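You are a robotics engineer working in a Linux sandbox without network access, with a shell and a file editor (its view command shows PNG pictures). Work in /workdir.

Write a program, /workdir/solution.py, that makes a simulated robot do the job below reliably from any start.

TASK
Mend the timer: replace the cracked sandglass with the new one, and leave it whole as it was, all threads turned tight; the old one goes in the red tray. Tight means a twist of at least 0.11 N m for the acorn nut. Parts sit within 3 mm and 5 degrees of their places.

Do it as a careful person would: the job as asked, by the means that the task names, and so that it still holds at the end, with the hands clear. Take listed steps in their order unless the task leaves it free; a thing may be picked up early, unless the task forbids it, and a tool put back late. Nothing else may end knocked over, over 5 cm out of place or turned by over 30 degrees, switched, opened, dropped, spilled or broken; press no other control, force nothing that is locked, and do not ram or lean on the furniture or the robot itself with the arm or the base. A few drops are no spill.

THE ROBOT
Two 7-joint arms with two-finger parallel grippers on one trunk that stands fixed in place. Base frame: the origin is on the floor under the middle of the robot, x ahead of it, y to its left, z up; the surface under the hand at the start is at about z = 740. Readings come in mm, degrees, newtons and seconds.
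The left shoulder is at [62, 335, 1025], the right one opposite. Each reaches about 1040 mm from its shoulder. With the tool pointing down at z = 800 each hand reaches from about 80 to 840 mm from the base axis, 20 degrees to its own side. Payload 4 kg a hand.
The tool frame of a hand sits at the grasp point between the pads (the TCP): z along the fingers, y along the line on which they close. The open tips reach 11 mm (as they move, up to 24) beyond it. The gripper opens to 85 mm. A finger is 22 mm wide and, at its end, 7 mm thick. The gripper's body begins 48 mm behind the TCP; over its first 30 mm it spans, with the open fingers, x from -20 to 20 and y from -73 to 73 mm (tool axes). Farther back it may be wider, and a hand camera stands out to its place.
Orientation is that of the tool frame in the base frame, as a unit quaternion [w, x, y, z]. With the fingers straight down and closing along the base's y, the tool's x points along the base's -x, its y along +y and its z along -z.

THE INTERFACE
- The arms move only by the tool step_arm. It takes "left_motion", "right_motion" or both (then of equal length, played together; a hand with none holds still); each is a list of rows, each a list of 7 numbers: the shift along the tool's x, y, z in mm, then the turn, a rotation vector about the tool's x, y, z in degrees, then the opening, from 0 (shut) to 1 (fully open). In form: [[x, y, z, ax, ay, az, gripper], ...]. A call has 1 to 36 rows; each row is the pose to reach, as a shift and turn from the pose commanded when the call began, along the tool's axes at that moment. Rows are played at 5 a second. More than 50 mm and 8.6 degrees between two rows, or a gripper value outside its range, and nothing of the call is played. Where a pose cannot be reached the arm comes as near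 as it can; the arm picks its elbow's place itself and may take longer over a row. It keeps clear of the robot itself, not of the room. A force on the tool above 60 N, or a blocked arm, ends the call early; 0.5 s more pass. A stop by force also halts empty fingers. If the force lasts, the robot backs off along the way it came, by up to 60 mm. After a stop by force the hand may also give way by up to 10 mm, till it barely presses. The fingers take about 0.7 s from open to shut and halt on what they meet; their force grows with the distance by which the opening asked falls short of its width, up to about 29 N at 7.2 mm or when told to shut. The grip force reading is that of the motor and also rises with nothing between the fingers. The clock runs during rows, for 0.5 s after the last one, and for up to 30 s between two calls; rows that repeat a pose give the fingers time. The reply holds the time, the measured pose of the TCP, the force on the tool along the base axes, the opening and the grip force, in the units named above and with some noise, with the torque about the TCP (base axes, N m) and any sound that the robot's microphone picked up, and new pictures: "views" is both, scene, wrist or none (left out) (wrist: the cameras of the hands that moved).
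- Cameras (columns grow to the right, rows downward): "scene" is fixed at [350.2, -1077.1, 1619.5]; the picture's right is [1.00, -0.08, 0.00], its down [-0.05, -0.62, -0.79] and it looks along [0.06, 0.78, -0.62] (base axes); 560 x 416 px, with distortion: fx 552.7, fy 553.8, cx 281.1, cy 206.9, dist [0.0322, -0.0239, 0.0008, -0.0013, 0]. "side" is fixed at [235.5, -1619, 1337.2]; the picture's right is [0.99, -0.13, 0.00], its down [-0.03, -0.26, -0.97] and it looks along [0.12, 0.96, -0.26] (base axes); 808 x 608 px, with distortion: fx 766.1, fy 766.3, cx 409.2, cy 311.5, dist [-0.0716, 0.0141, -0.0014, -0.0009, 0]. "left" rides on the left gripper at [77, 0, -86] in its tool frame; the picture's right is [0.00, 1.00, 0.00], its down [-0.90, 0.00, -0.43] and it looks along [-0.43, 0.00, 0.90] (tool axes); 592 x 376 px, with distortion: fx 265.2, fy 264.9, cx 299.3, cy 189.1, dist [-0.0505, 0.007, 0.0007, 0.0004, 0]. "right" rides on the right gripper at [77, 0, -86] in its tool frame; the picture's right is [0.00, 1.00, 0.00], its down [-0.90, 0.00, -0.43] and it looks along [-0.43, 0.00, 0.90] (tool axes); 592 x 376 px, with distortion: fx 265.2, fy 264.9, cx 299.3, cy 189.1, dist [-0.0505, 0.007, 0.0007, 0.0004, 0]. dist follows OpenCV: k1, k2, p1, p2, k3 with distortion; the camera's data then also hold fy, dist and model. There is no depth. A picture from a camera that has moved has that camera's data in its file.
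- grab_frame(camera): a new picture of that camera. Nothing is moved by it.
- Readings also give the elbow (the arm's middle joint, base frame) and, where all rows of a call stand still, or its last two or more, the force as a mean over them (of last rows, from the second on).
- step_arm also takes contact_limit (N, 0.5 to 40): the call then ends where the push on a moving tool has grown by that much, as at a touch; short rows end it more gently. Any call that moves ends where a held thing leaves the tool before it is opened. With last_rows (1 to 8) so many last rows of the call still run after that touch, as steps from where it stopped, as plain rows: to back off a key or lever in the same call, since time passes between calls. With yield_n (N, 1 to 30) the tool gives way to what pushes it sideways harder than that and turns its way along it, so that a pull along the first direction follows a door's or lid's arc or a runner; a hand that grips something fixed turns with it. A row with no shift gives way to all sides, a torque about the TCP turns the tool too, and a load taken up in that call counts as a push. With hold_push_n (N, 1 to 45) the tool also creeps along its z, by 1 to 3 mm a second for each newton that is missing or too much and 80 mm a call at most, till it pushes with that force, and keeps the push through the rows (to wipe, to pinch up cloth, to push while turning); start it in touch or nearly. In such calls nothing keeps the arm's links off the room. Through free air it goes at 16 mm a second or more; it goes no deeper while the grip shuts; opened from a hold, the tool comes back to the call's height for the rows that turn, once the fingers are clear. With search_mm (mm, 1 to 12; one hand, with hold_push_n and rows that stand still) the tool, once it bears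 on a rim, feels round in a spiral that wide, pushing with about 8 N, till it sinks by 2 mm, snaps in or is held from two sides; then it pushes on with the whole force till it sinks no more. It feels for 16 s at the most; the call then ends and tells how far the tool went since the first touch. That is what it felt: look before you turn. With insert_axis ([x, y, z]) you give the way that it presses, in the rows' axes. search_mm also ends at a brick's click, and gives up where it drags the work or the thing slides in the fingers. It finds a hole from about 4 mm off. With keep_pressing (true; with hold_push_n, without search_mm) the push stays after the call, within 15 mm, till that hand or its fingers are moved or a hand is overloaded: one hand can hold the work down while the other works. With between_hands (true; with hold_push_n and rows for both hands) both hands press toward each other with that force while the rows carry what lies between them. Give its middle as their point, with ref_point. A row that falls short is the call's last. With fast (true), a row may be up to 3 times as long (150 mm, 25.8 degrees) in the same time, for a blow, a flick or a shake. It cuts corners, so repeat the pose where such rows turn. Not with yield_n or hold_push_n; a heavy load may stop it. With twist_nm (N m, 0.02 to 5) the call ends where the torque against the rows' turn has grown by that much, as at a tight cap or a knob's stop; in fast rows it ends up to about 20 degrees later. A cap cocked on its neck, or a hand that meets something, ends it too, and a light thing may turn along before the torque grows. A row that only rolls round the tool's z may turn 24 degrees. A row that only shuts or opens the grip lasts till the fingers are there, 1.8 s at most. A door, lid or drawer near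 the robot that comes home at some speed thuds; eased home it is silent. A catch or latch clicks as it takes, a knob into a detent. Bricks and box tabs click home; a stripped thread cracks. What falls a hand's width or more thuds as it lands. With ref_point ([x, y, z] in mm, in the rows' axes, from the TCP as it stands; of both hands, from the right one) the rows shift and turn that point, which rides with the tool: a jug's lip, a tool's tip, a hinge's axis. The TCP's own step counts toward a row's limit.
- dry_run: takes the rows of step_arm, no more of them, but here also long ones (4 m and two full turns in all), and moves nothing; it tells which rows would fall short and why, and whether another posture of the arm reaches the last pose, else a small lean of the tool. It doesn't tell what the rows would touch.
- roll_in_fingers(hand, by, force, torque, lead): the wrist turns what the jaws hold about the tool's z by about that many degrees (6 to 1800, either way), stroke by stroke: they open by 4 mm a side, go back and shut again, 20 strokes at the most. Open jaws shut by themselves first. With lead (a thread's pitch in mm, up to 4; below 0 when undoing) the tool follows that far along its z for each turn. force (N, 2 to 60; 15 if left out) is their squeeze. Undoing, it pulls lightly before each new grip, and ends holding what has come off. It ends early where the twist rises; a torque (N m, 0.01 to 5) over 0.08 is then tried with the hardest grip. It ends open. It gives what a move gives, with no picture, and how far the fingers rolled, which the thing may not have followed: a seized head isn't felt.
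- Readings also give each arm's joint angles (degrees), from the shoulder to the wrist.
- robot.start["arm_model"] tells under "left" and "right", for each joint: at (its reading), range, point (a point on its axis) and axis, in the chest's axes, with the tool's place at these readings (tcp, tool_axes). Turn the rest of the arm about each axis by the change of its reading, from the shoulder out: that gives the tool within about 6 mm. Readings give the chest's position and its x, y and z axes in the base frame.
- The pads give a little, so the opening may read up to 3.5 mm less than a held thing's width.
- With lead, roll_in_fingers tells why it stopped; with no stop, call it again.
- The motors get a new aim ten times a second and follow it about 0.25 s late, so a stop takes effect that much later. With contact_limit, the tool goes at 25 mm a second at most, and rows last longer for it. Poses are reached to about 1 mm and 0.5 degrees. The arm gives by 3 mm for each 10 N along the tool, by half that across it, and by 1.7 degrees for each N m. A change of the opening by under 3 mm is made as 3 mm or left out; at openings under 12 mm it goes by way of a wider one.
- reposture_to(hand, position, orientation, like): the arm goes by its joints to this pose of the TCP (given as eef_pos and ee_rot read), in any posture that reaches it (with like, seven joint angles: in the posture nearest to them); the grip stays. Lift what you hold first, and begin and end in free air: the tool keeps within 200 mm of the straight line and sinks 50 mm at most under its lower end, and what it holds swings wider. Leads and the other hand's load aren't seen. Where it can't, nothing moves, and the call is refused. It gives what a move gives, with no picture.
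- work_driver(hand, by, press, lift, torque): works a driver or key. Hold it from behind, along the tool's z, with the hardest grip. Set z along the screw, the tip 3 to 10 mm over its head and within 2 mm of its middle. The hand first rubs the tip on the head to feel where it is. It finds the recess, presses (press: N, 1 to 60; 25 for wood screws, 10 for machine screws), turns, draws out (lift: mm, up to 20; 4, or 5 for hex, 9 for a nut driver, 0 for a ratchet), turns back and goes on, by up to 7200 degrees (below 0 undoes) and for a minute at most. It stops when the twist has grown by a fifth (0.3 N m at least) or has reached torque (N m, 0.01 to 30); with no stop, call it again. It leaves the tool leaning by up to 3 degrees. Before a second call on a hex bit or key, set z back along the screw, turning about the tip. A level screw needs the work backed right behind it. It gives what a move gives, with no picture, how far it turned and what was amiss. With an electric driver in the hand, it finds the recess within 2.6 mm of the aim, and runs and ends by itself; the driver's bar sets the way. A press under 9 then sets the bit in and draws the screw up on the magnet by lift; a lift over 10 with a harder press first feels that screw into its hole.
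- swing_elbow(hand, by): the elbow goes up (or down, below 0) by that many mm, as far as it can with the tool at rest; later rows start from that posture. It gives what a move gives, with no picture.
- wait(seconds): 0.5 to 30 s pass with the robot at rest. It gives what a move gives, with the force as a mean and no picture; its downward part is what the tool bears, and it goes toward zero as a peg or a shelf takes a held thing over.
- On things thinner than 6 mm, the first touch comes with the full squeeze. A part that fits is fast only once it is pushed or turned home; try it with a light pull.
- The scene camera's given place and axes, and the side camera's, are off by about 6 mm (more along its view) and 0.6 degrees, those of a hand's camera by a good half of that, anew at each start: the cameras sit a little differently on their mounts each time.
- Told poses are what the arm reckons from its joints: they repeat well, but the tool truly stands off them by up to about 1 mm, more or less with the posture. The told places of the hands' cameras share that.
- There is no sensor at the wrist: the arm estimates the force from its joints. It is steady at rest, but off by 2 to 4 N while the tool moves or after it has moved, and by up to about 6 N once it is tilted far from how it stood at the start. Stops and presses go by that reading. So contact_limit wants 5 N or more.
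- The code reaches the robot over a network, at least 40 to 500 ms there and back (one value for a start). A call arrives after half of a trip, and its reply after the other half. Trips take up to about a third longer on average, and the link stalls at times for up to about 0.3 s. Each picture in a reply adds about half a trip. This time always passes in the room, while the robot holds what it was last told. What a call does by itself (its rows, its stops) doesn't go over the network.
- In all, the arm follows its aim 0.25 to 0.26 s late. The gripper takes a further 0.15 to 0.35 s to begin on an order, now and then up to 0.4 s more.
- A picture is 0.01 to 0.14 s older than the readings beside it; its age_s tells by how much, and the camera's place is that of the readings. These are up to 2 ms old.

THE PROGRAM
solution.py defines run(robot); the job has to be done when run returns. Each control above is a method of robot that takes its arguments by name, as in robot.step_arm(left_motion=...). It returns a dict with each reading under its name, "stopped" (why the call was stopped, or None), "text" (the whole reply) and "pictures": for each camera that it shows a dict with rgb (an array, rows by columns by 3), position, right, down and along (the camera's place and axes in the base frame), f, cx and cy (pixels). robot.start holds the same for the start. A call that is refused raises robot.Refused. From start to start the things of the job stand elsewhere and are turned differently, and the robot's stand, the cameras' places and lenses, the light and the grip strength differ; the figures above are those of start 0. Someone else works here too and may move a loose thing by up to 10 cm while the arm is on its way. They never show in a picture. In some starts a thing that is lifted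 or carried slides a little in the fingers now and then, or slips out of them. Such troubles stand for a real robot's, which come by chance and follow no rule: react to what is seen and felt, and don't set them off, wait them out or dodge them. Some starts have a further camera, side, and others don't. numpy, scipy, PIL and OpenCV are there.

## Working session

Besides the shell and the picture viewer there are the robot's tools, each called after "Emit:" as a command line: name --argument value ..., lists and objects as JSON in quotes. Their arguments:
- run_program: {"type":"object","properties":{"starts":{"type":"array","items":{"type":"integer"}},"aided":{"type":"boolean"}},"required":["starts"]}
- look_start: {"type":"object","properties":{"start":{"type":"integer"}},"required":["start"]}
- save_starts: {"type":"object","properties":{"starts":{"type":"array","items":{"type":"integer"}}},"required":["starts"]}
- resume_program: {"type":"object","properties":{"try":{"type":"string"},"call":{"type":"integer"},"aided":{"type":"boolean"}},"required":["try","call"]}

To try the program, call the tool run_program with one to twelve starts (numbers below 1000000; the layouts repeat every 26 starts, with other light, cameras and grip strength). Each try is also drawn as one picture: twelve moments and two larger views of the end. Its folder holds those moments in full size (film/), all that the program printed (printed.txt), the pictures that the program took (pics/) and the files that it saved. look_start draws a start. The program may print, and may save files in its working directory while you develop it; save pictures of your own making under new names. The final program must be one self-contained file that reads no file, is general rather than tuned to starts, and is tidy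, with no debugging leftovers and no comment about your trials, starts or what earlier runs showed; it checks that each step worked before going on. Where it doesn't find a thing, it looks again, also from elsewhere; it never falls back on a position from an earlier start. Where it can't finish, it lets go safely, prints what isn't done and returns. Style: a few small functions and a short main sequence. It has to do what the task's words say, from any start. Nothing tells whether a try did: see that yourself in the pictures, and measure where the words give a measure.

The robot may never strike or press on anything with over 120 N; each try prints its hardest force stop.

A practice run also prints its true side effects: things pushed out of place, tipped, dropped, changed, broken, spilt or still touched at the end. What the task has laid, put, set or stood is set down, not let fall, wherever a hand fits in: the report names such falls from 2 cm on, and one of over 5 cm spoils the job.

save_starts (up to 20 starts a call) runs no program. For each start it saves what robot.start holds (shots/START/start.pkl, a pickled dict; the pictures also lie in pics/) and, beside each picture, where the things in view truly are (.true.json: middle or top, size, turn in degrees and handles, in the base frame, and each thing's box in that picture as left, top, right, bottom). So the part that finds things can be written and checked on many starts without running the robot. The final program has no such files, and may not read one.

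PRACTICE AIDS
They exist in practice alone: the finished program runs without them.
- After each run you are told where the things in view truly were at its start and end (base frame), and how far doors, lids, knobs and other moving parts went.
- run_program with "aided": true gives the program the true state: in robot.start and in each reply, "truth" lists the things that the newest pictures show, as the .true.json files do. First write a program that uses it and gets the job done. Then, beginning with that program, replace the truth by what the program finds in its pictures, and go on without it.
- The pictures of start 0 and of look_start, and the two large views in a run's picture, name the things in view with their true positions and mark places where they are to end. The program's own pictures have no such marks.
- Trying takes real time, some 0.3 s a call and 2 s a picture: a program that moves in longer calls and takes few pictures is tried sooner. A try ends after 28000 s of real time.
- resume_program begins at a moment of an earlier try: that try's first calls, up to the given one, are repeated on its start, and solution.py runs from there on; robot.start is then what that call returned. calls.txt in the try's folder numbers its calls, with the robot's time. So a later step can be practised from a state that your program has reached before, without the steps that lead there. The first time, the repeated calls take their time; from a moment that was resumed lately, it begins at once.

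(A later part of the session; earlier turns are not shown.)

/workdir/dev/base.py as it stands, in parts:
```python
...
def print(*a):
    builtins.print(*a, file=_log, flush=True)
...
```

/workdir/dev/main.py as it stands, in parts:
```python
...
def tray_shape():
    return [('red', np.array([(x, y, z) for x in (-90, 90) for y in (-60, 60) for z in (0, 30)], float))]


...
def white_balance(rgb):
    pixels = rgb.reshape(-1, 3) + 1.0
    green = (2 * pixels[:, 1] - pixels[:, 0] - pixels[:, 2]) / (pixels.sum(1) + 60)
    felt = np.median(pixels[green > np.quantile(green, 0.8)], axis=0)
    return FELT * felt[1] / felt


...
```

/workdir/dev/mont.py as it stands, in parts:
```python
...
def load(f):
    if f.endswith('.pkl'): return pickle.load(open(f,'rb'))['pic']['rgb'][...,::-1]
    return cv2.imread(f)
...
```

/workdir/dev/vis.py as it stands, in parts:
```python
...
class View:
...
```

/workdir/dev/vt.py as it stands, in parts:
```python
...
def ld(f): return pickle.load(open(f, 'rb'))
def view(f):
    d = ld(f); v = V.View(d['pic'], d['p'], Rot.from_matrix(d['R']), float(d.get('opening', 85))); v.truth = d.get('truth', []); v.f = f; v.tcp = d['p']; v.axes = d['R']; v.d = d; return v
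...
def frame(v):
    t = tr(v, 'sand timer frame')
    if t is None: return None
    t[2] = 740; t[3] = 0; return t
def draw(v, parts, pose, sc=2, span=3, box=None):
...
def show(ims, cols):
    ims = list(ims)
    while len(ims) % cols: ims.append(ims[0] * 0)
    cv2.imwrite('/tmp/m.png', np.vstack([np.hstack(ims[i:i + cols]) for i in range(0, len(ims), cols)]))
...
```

```bash
cd /workdir; ls shots/0 shots/0/pics | head -20; python3 - <<'E'
import json,glob,numpy as np
np.set_printoptions(precision=0,suppress=True)
S=np.array([60,330.])
for s in range(26):
    T={}
    for f in glob.glob(f'shots/{s}/**/*.true.json',recursive=True):
        j=json.load(open(f)); j=j if isinstance(j,list) else j.get('things',j)
        for t in j:
            if 'centre' in t: T[t['name']]=t
    F,G,R=[T.get(k) for k in ('sand timer frame','new sandglass','red tray')]
    if not (F and G and R): print(s,list(T)); continue
    f,g,r=[np.array(x['centre']) for x in (F,G,R)]
    b=np.degrees(np.arctan2(*(g[:2]-S)[::-1]))
    print(s,'frame',f[:2],'glass',g,G['tilt'],G['yaw'],'d %.0f'%np.linalg.norm((f-g)[:2]),'R %.0f b %.0f'%(np.linalg.norm(g[:2]-S),b),'tray',r[:2],'d %.0f %.0f R %.0f'%(np.linalg.norm((f-r)[:2]),np.linalg.norm((g-r)[:2]),np.linalg.norm(r[:2]-S)))
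E
```

```text
shots/0:
pics
start.pkl

shots/0/pics:
000_left.json
000_left.png
000_left.true.json
000_right.json
000_right.png
000_right.true.json
000_scene.json
000_scene.png
000_scene.true.json
000_side.json
000_side.png
000_side.true.json
0 frame [346. -36.] glass [542. 189. 813.] 0 55.0 d 298 R 502 b -16 tray [ 473. -296.] d 289 490 R 750
1 frame [536.  79.] glass [529. 286. 813.] 0 -68.0 d 207 R 471 b -5 tray [ 573. -187.] d 269 475 R 728
2 frame [545.  87.] glass [477. 292. 813.] 0 -132.0 d 216 R 419 b -5 tray [ 486. -148.] d 242 440 R 640
3 frame [545.  46.] glass [419. 290. 813.] 0 127.0 d 275 R 361 b -6 tray [ 448. -200.] d 264 491 R 657
4 frame [599.  76.] glass [329. 328. 765.] 90 -99.0 d 369 R 269 b -0 tray [ 437. -210.] d 329 549 R 659
5 frame [377.  20.] glass [328. 310. 765.] 90 84.0 d 294 R 269 b -4 tray [ 469. -237.] d 273 565 R 699
6 frame [510.  -5.] glass [375. 209. 765.] 90 -90.0 d 253 R 337 b -21 tray [ 533. -250.] d 246 485 R 748
7 frame [517.  45.] glass [667. 301. 813.] 0 -147.0 d 297 R 608 b -3 tray [ 607. -206.] d 267 511 R 766
8 frame [603. 142.] glass [463. 398. 813.] 0 -96.0 d 292 R 409 b 10 tray [519. -70.] d 228 471 R 609
9 frame [452. -37.] glass [616. 195. 813.] 0 -19.0 d 284 R 572 b -14 tray [ 538. -280.] d 258 481 R 775
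10 frame [575.  24.] glass [423. 218. 813.] 0 -141.0 d 246 R 380 b -17 tray [ 473. -257.] d 299 478 R 718
11 frame [533. 217.] glass [512. 392. 813.] 0 128.0 d 176 R 456 b 8 tray [453. -61.] d 289 457 R 554
12 frame [496.  50.] glass [544. 224. 813.] 0 -33.0 d 180 R 495 b -12 tray [ 566. -232.] d 291 457 R 756
13 frame [623. 121.] glass [585. 364. 813.] 0 -143.0 d 246 R 526 b 4 tray [ 522. -107.] d 249 475 R 636
14 frame [368.  51.] glass [446. 313. 813.] 0 -179.0 d 273 R 386 b -3 tray [ 464. -152.] d 225 465 R 629
15 frame [492.  86.] glass [513. 292. 813.] 0 141.0 d 207 R 455 b -5 tray [ 461. -168.] d 256 463 R 639
16 frame [633. -16.] glass [489. 102. 765.] 90 13.0 d 186 R 486 b -28 tray [ 511. -237.] d 252 340 R 724
17 frame [509.  29.] glass [415. 178. 813.] 0 -59.0 d 176 R 386 b -23 tray [ 461. -221.] d 255 402 R 681
18 ['sand timer frame', 'new sandglass', 'timer top plate', 'acorn nut', 'cracked sandglass']
19 frame [501.  48.] glass [601. 313. 813.] 0 2.0 d 283 R 541 b -2 tray [ 592. -203.] d 267 516 R 753
20 frame [453. 103.] glass [422. 347. 813.] 0 -165.0 d 246 R 362 b 3 tray [ 472. -142.] d 246 492 R 627
21 frame [629.  29.] glass [383. 270. 765.] 90 -81.0 d 344 R 329 b -11 tray [ 493. -212.] d 277 494 R 694
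22 frame [386.   2.] glass [426. 220. 813.] 0 70.0 d 222 R 382 b -17 tray [ 486. -220.] d 243 444 R 696
23 ['sand timer frame', 'new sandglass', 'timer top plate', 'acorn nut', 'cracked sandglass']
24 frame [692. 113.] glass [619. 334. 813.] 0 -120.0 d 233 R 559 b 0 tray [ 574. -109.] d 251 445 R 676
25 frame [558. -32.] glass [475. 132. 813.] 0 70.0 d 184 R 460 b -26 tray [ 512. -250.] d 223 384 R 735
```

```bash
cd /workdir; python3 - <<'E'
import sys; sys.path.insert(0,'dev')
from vt import *
ims=[]
for r,ns in (('68',(1,55,66)),('63',(1,48)),('58',(1,52,)),('52',(1,))):
    run='runs/012_start'+r
    for n in ns:
        f=glob.glob(f'{run}/{n:03d}_*')[0]; d=ld(f)
        V.View.gain=V.white_balance(ld(glob.glob(f'{run}/001_*')[0])['pic']['rgb']); V.View.mount=ld(sorted(glob.glob(run+'/*.pkl'))[-1])['mount']
        v=view(f); t=[t for t in v.truth if t['name']=='red tray'][0]; print(r,n,t['centre'],t['size'],t['yaw'])
        pose=np.r_[t['centre'][:2],740,0,0,t['yaw']]
        ims.append(draw(v,V.tray_shape(),pose,sc=1))
show(ims,3)
E
```

```text
Traceback (most recent call last):
  File "<stdin>", line 9, in <module>
KeyError: 'centre'
```

View /tmp/m.png

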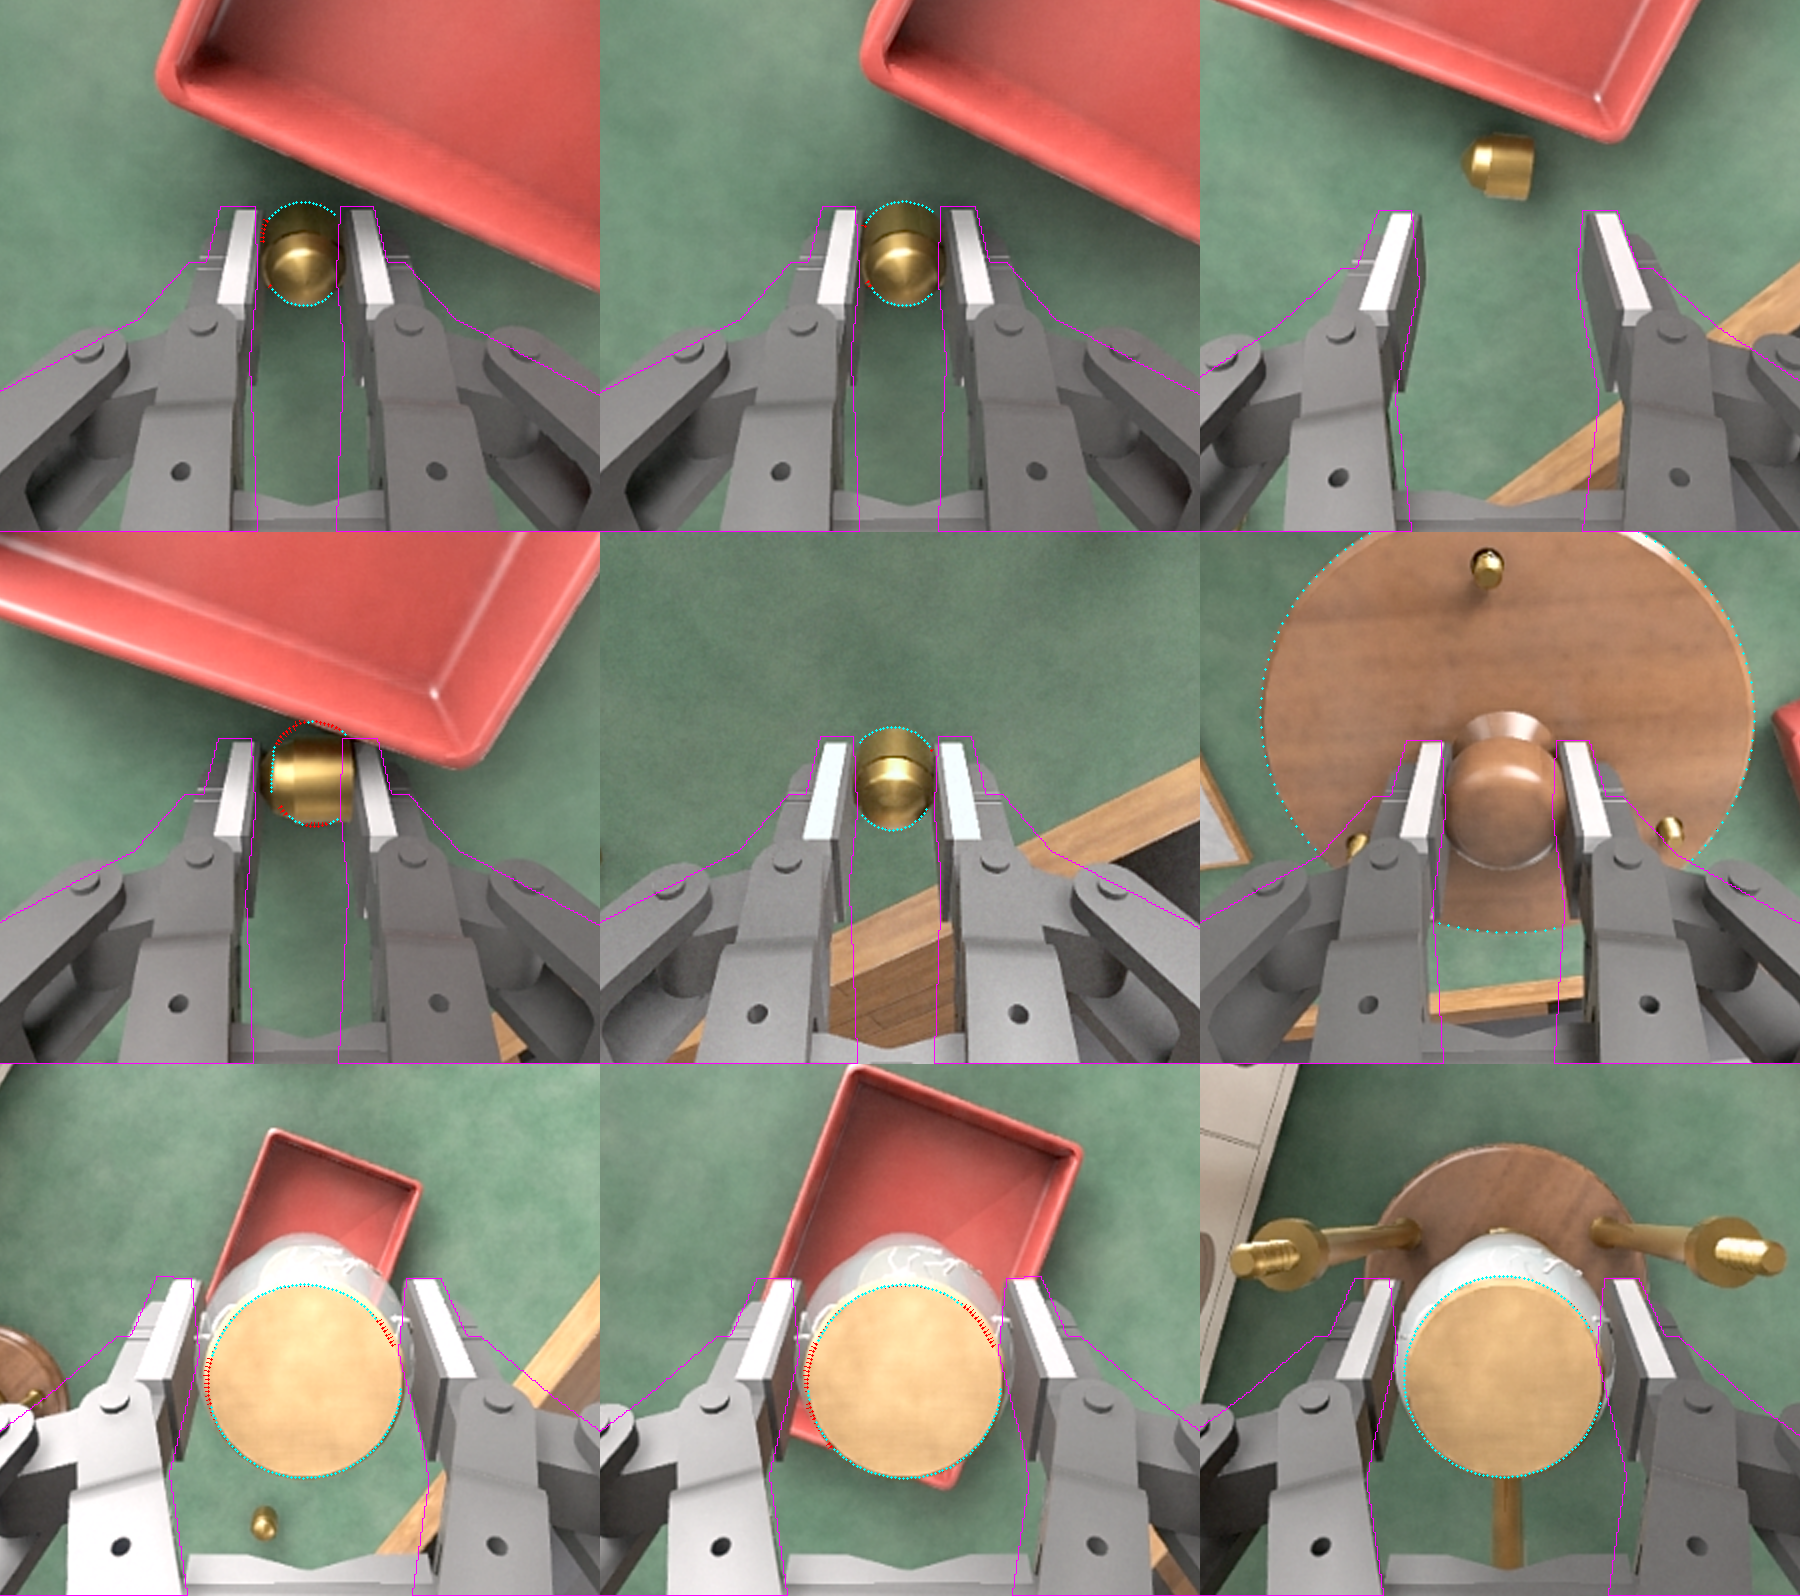

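```bash
cd /workdir; python3 - <<'E'
import sys; sys.path.insert(0,'dev')
from vt import *
ims=[]
for r,ns in (('68',(1,55,66)),('63',(1,48)),('58',(1,52,)),('52',(1,48))):
    run='runs/012_start'+r
    for n in ns:
        f=glob.glob(f'{run}/{n:03d}_*')[0]; d=ld(f)
        V.View.gain=V.white_balance(ld(glob.glob(f'{run}/001_*')[0])['pic']['rgb']); V.View.mount=ld(sorted(glob.glob(run+'/*.pkl'))[-1])['mount']
        v=view(f); t=[t for t in v.truth if t['name']=='red tray' and 'centre' in t][0]; print(r,n,t['centre'],t['size'],t['yaw'])
        pose=np.r_[t['centre'][:2],740,0,0,t['yaw']]
        ims.append(draw(v,V.tray_shape(),pose,sc=1))
show(ims,3)
E
```

```text
68 1 [511.0, -237.0, 755.0] [180.0, 120.0, 30.0] -129.0
68 55 [511.0, -237.0, 755.0] [180.0, 120.0, 30.0] -129.0
68 66 [511.0, -237.0, 755.0] [180.0, 120.0, 30.0] -129.0
63 1 [453.0, -61.0, 755.0] [180.0, 120.0, 30.0] -59.0
63 48 [453.0, -61.0, 755.0] [180.0, 120.0, 30.0] -59.0
58 1 [533.0, -250.0, 755.0] [180.0, 120.0, 30.0] -80.0
58 52 [533.0, -250.0, 755.0] [180.0, 120.0, 30.0] -80.0
52 1 [473.0, -296.0, 755.0] [180.0, 120.0, 30.0] -90.0
52 48 [473.0, -296.0, 755.0] [180.0, 120.0, 30.0] -90.0
```

View /tmp/m.png

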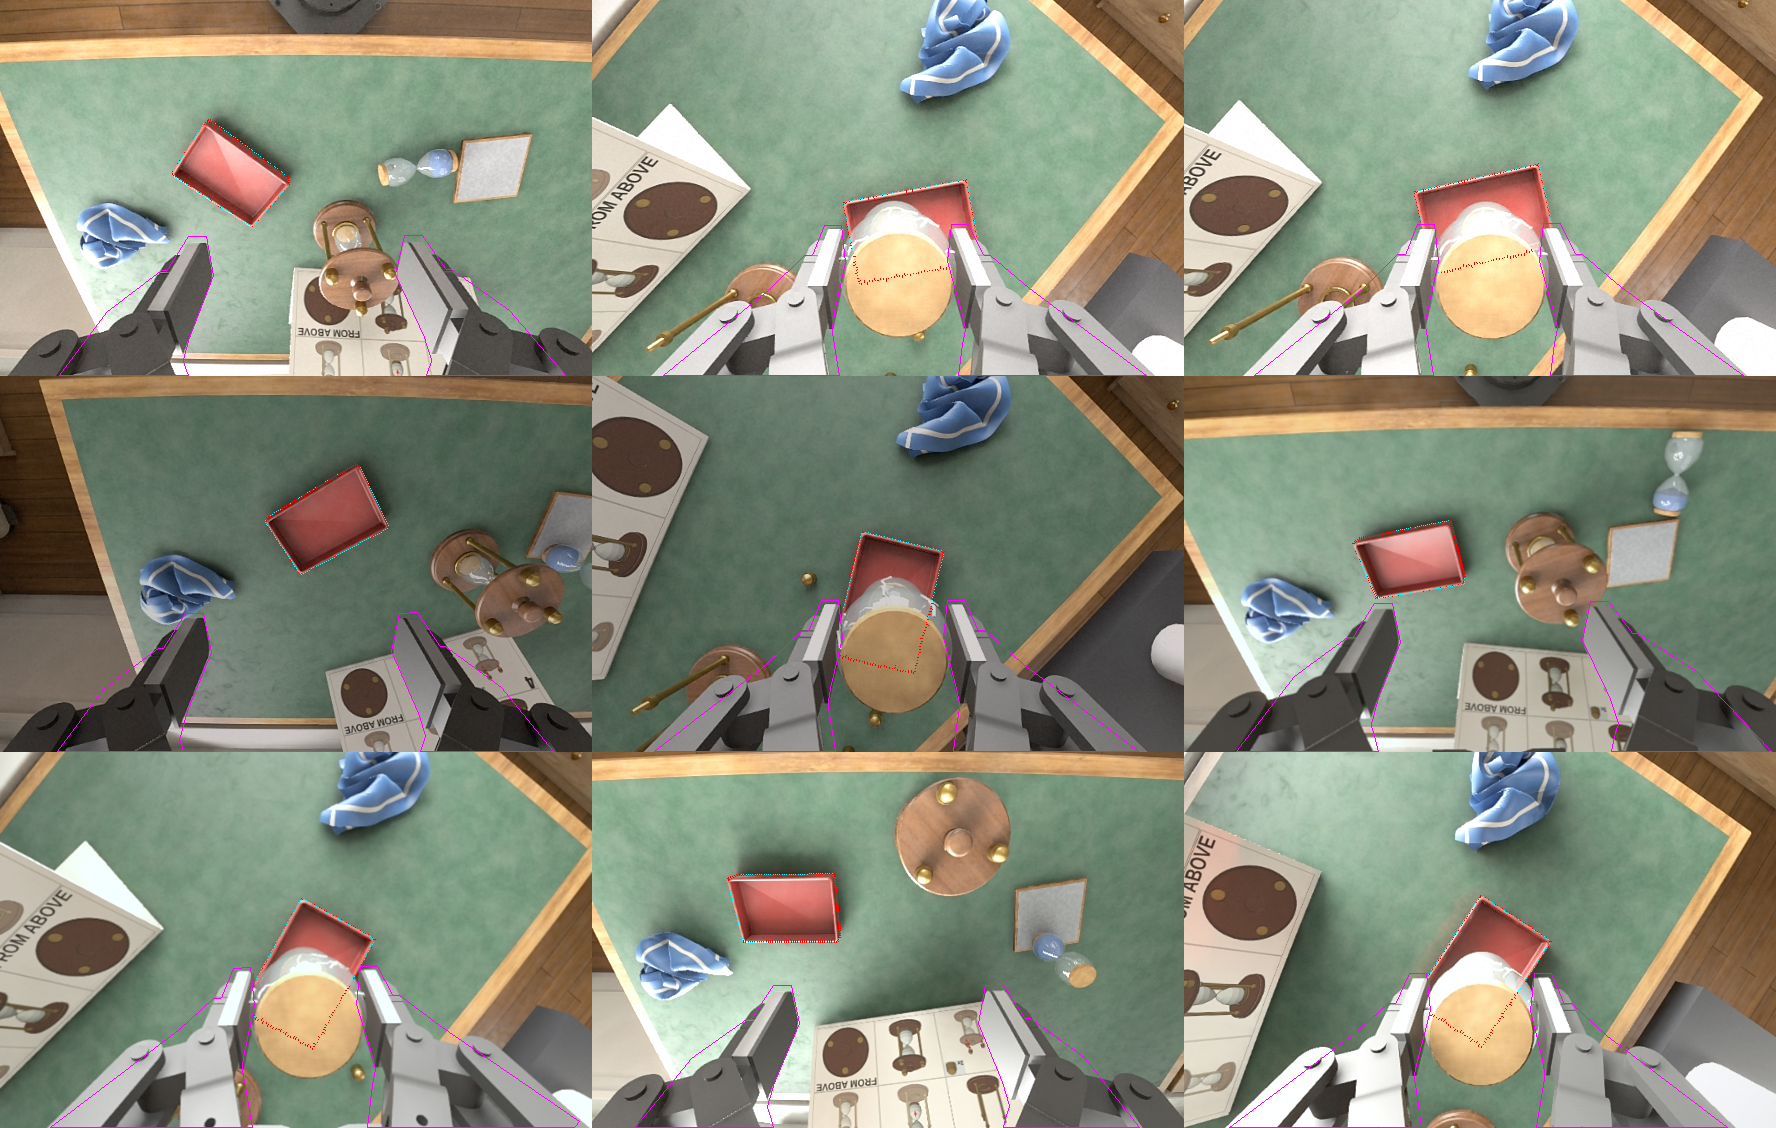

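```bash
cd /workdir; cat runs/013_start57/log.txt | cut -c1-230 | grep -v spot | tail -32; for r in runs/012_*; do python3 - $r <<'E'
import sys; sys.path.insert(0,'dev')
from vt import *
fs=sorted(glob.glob(sys.argv[1]+'/*.pkl')); F=[frame(view(f)) for f in fs[3:7]+fs[-6:]]; F=[f for f in F if f is not None]; print(sys.argv[1][-2:],(F[-1]-F[0])[[0,1,5]],end=' | ')
E
done
```

```text
right_force: [-0.8, -1.8, 0.5]
right_mean force: [-0.8, -1.79, 0.53]
right_ft_torque: [0.19, -0.24, 0.04]
right_opening: 85.0
right_finger_force: 0.1
right_joint angles: [-98.4, 27.0, -104.5, 90.3, 26.2, 96.2, 175.2]
right_elbow: [19.9, -512.0, 1401.9]
chest position: [-0.0, 0.0, 1024.9]
chest axes: [[1.0, 0.0, 0.0], [0.0, 1.0, 0.0], [0.0, 0.0, 1.0]]
fingers rolled: 51.0
strokes: 3
stopped: the twist at the wrist rose to the torque asked for
202    stop [323.4, 12.7, 923.6] [-1.7, 1.4, 0.4] the twist at the wrist rose to the torque asked for 69.0
202 ft_torque: [-0.45, -0.12, 0.13]
left_opening: 31.6
left_finger_force: 0.1
left_joint angles: [78.4, 24.9, 39.7, 104.5, -18.9, 57.6, -38.6]
left_elbow: [102.9, 154.0, 1405.0]
right_eef_pos: [330.5, -479.4, 1130.2]
right_ee_rot: [0.001, 0.001, 1.0, 0.001]
right_force: [-0.5, -2.1, 0.0]
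right_mean force: [-0.47, -2.1, -0.03]
right_ft_torque: [0.26, -0.11, 0.08]
right_opening: 85.0
right_finger_force: 0.0
right_joint angles: [-98.4, 27.0, -104.5, 90.3, 26.2, 96.2, 175.2]
right_elbow: [20.2, -512.0, 1401.9]
chest position: [-0.0, 0.0, 1024.9]
chest axes: [[1.0, 0.0, 0.0], [0.0, 1.0, 0.0], [0.0, 0.0, 1.0]]
fingers rolled: 69.0
strokes: 3
stopped: the twist at the wrist rose to the torque asked for
24 [-5.  1.  2.] | 52 [ 4. 28. -6.] | 55 [-7. -2. -3.] | 56 [5. 6. 4.] | 57 [10. -1. -7.] | 58 [ 3. -2. -3.] | 61 [6. 4. 1.] | 63 [-14.   1. -20.] | 65 [-3.  4.  3.] | 68 [-3. -3.  1.] | 73 [-9.  3.  8.] | 76 [ 5.  6. 10.] | 
```

```bash
cd /workdir; tail -32 runs/013_start57/solution.py | head -30 | cut -c1-200; for r in 52 57 63; do grep -E "^[0-9]+ " runs/013_start$r/log.txt | grep -E "stop|torq|rel|ask" | grep -v ft_torque | cut -c1-130 | head -24; done
```

```text
    r = _go(s, xy, z, yaw, lean, **k)
    if not r and ((xy is not None and distance(s.pos, np.array(xy)) > 4) or (z is not None and abs(z - s.pos[2]) > 6) or (yaw is not None and abs(yaw - s.yaw) > 3)):
        _say('   SHORT', None if xy is None else np.array(xy[:2]), z, yaw, lean, 'at', s.pos, f'{s.yaw:.0f} {s.lean:.0f}', _S['reply']['left_joint angles'])
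    return r
Hand.go = _g
_attempt = attempt
class _Stop(Exception): pass
def attempt(bench, step, *a):
    if step.__name__ == _UNTIL: raise _Stop
    _S['b'], _S['step'] = bench, step.__name__; _say('==', step.__name__, round(time.time() - _T0)); return _attempt(bench, step, *a)
_run = run
def run(robot):
    try: _run(_Robot(robot))
    except _Stop: pass
    except Exception: _say(traceback.format_exc()); builtins.print('CRASH', traceback.format_exc()[-300:])
_UNTIL = ''
def run(robot):
    robot = _Robot(robot); View.gain = white_balance(robot.start['pictures']['left']['rgb']); b = Bench(robot); hand = b.hand
    park_right_hand(robot); attempt(b, calibrate_camera)
    nut = min(b.nuts, key=lambda n: distance(place(b.timer.pose, n.home), SHOULDER))
    def rel():
        ns = [t for t in _S['truth'] if t['name'] == 'acorn nut']; n = min(ns, key=lambda t: distance(np.array(t['centre']), hand.pos)); F = [t for t in _S['truth'] if t['name'] == 'sand timer frame']
        return wrap(n['yaw'] - F['yaw']), F['yaw']
    reach_nut(b, nut, 200); centre_on(b, nut); builtins.print('init', rel(), end='; ')
    try:
        for tq in (0.08, 0.11, 0.14, 0.16, 0.2):
            centre_on(b, nut); stroke(hand, nut, -70); hand.jaws(33); centre_on(b, nut); a = rel()
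            r = robot.roll_in_fingers(hand='left', by=150, force=30, torque=tq, lead=1); hand.read(r); _say(r['text'][-700:])
            nut.home[2] = NUT_HEIGHT; hand.jaws(33); hand.go(yaw=bearing(hand.pos) + 200); centre_on(b, nut)
            builtins.print(tq, a[0], '->', rel(), 'rolled', r.get('fingers rolled'), (r['stopped'] or '-')[-16:], end='; ')
60    stop [357.0, 12.2, 924.6] [0.9, 0.7, 0.0] the twist at the wrist rose to the torque asked for 70.0
87    stop [356.7, 12.7, 923.5] [2.8, 1.5, -0.9] the twist at the wrist rose to the torque asked for 70.0
108    stop [356.9, 12.5, 923.4] [2.9, 0.0, 0.5] the twist at the wrist rose to the torque asked for 70.0
133    stop [356.2, 13.3, 924.6] [1.3, 2.1, 1.1] the twist at the wrist rose to the torque asked for 48.0
159    stop [356.1, 13.0, 924.4] [2.6, -0.1, -0.9] the twist at the wrist rose to the torque asked for 48.0
64    stop [326.6, 13.1, 924.0] [1.3, 2.1, 0.1] the twist at the wrist rose to the torque asked for 70.0
99    stop [325.8, 12.7, 923.8] [2.5, 2.5, 2.9] the twist at the wrist rose to the torque asked for 63.0
134    stop [324.6, 12.1, 924.2] [0.5, 0.9, 0.4] the twist at the wrist rose to the torque asked for 87.0
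170    stop [324.0, 12.4, 924.4] [2.1, 1.8, 1.6] the twist at the wrist rose to the torque asked for 51.0
202    stop [323.4, 12.7, 923.6] [-1.7, 1.4, 0.4] the twist at the wrist rose to the torque asked for 69.0
66    stop [484.0, 204.9, 923.8] [0.4, -0.7, -0.7] the twist at the wrist rose to the torque asked for 70.0
93    stop [482.9, 204.1, 923.1] [1.1, -1.6, -0.8] the twist at the wrist rose to the torque asked for 70.0
117    stop [482.9, 204.1, 923.8] [-0.1, 0.1, -0.8] the twist at the wrist rose to the torque asked for 42.0
142    stop [482.1, 203.3, 922.8] [0.6, 0.2, -0.7] the twist at the wrist rose to the torque asked for 49.0
169    stop [482.4, 204.1, 923.8] [-0.2, -2.3, -1.1] the twist at the wrist rose to the torque asked for 49.0
```

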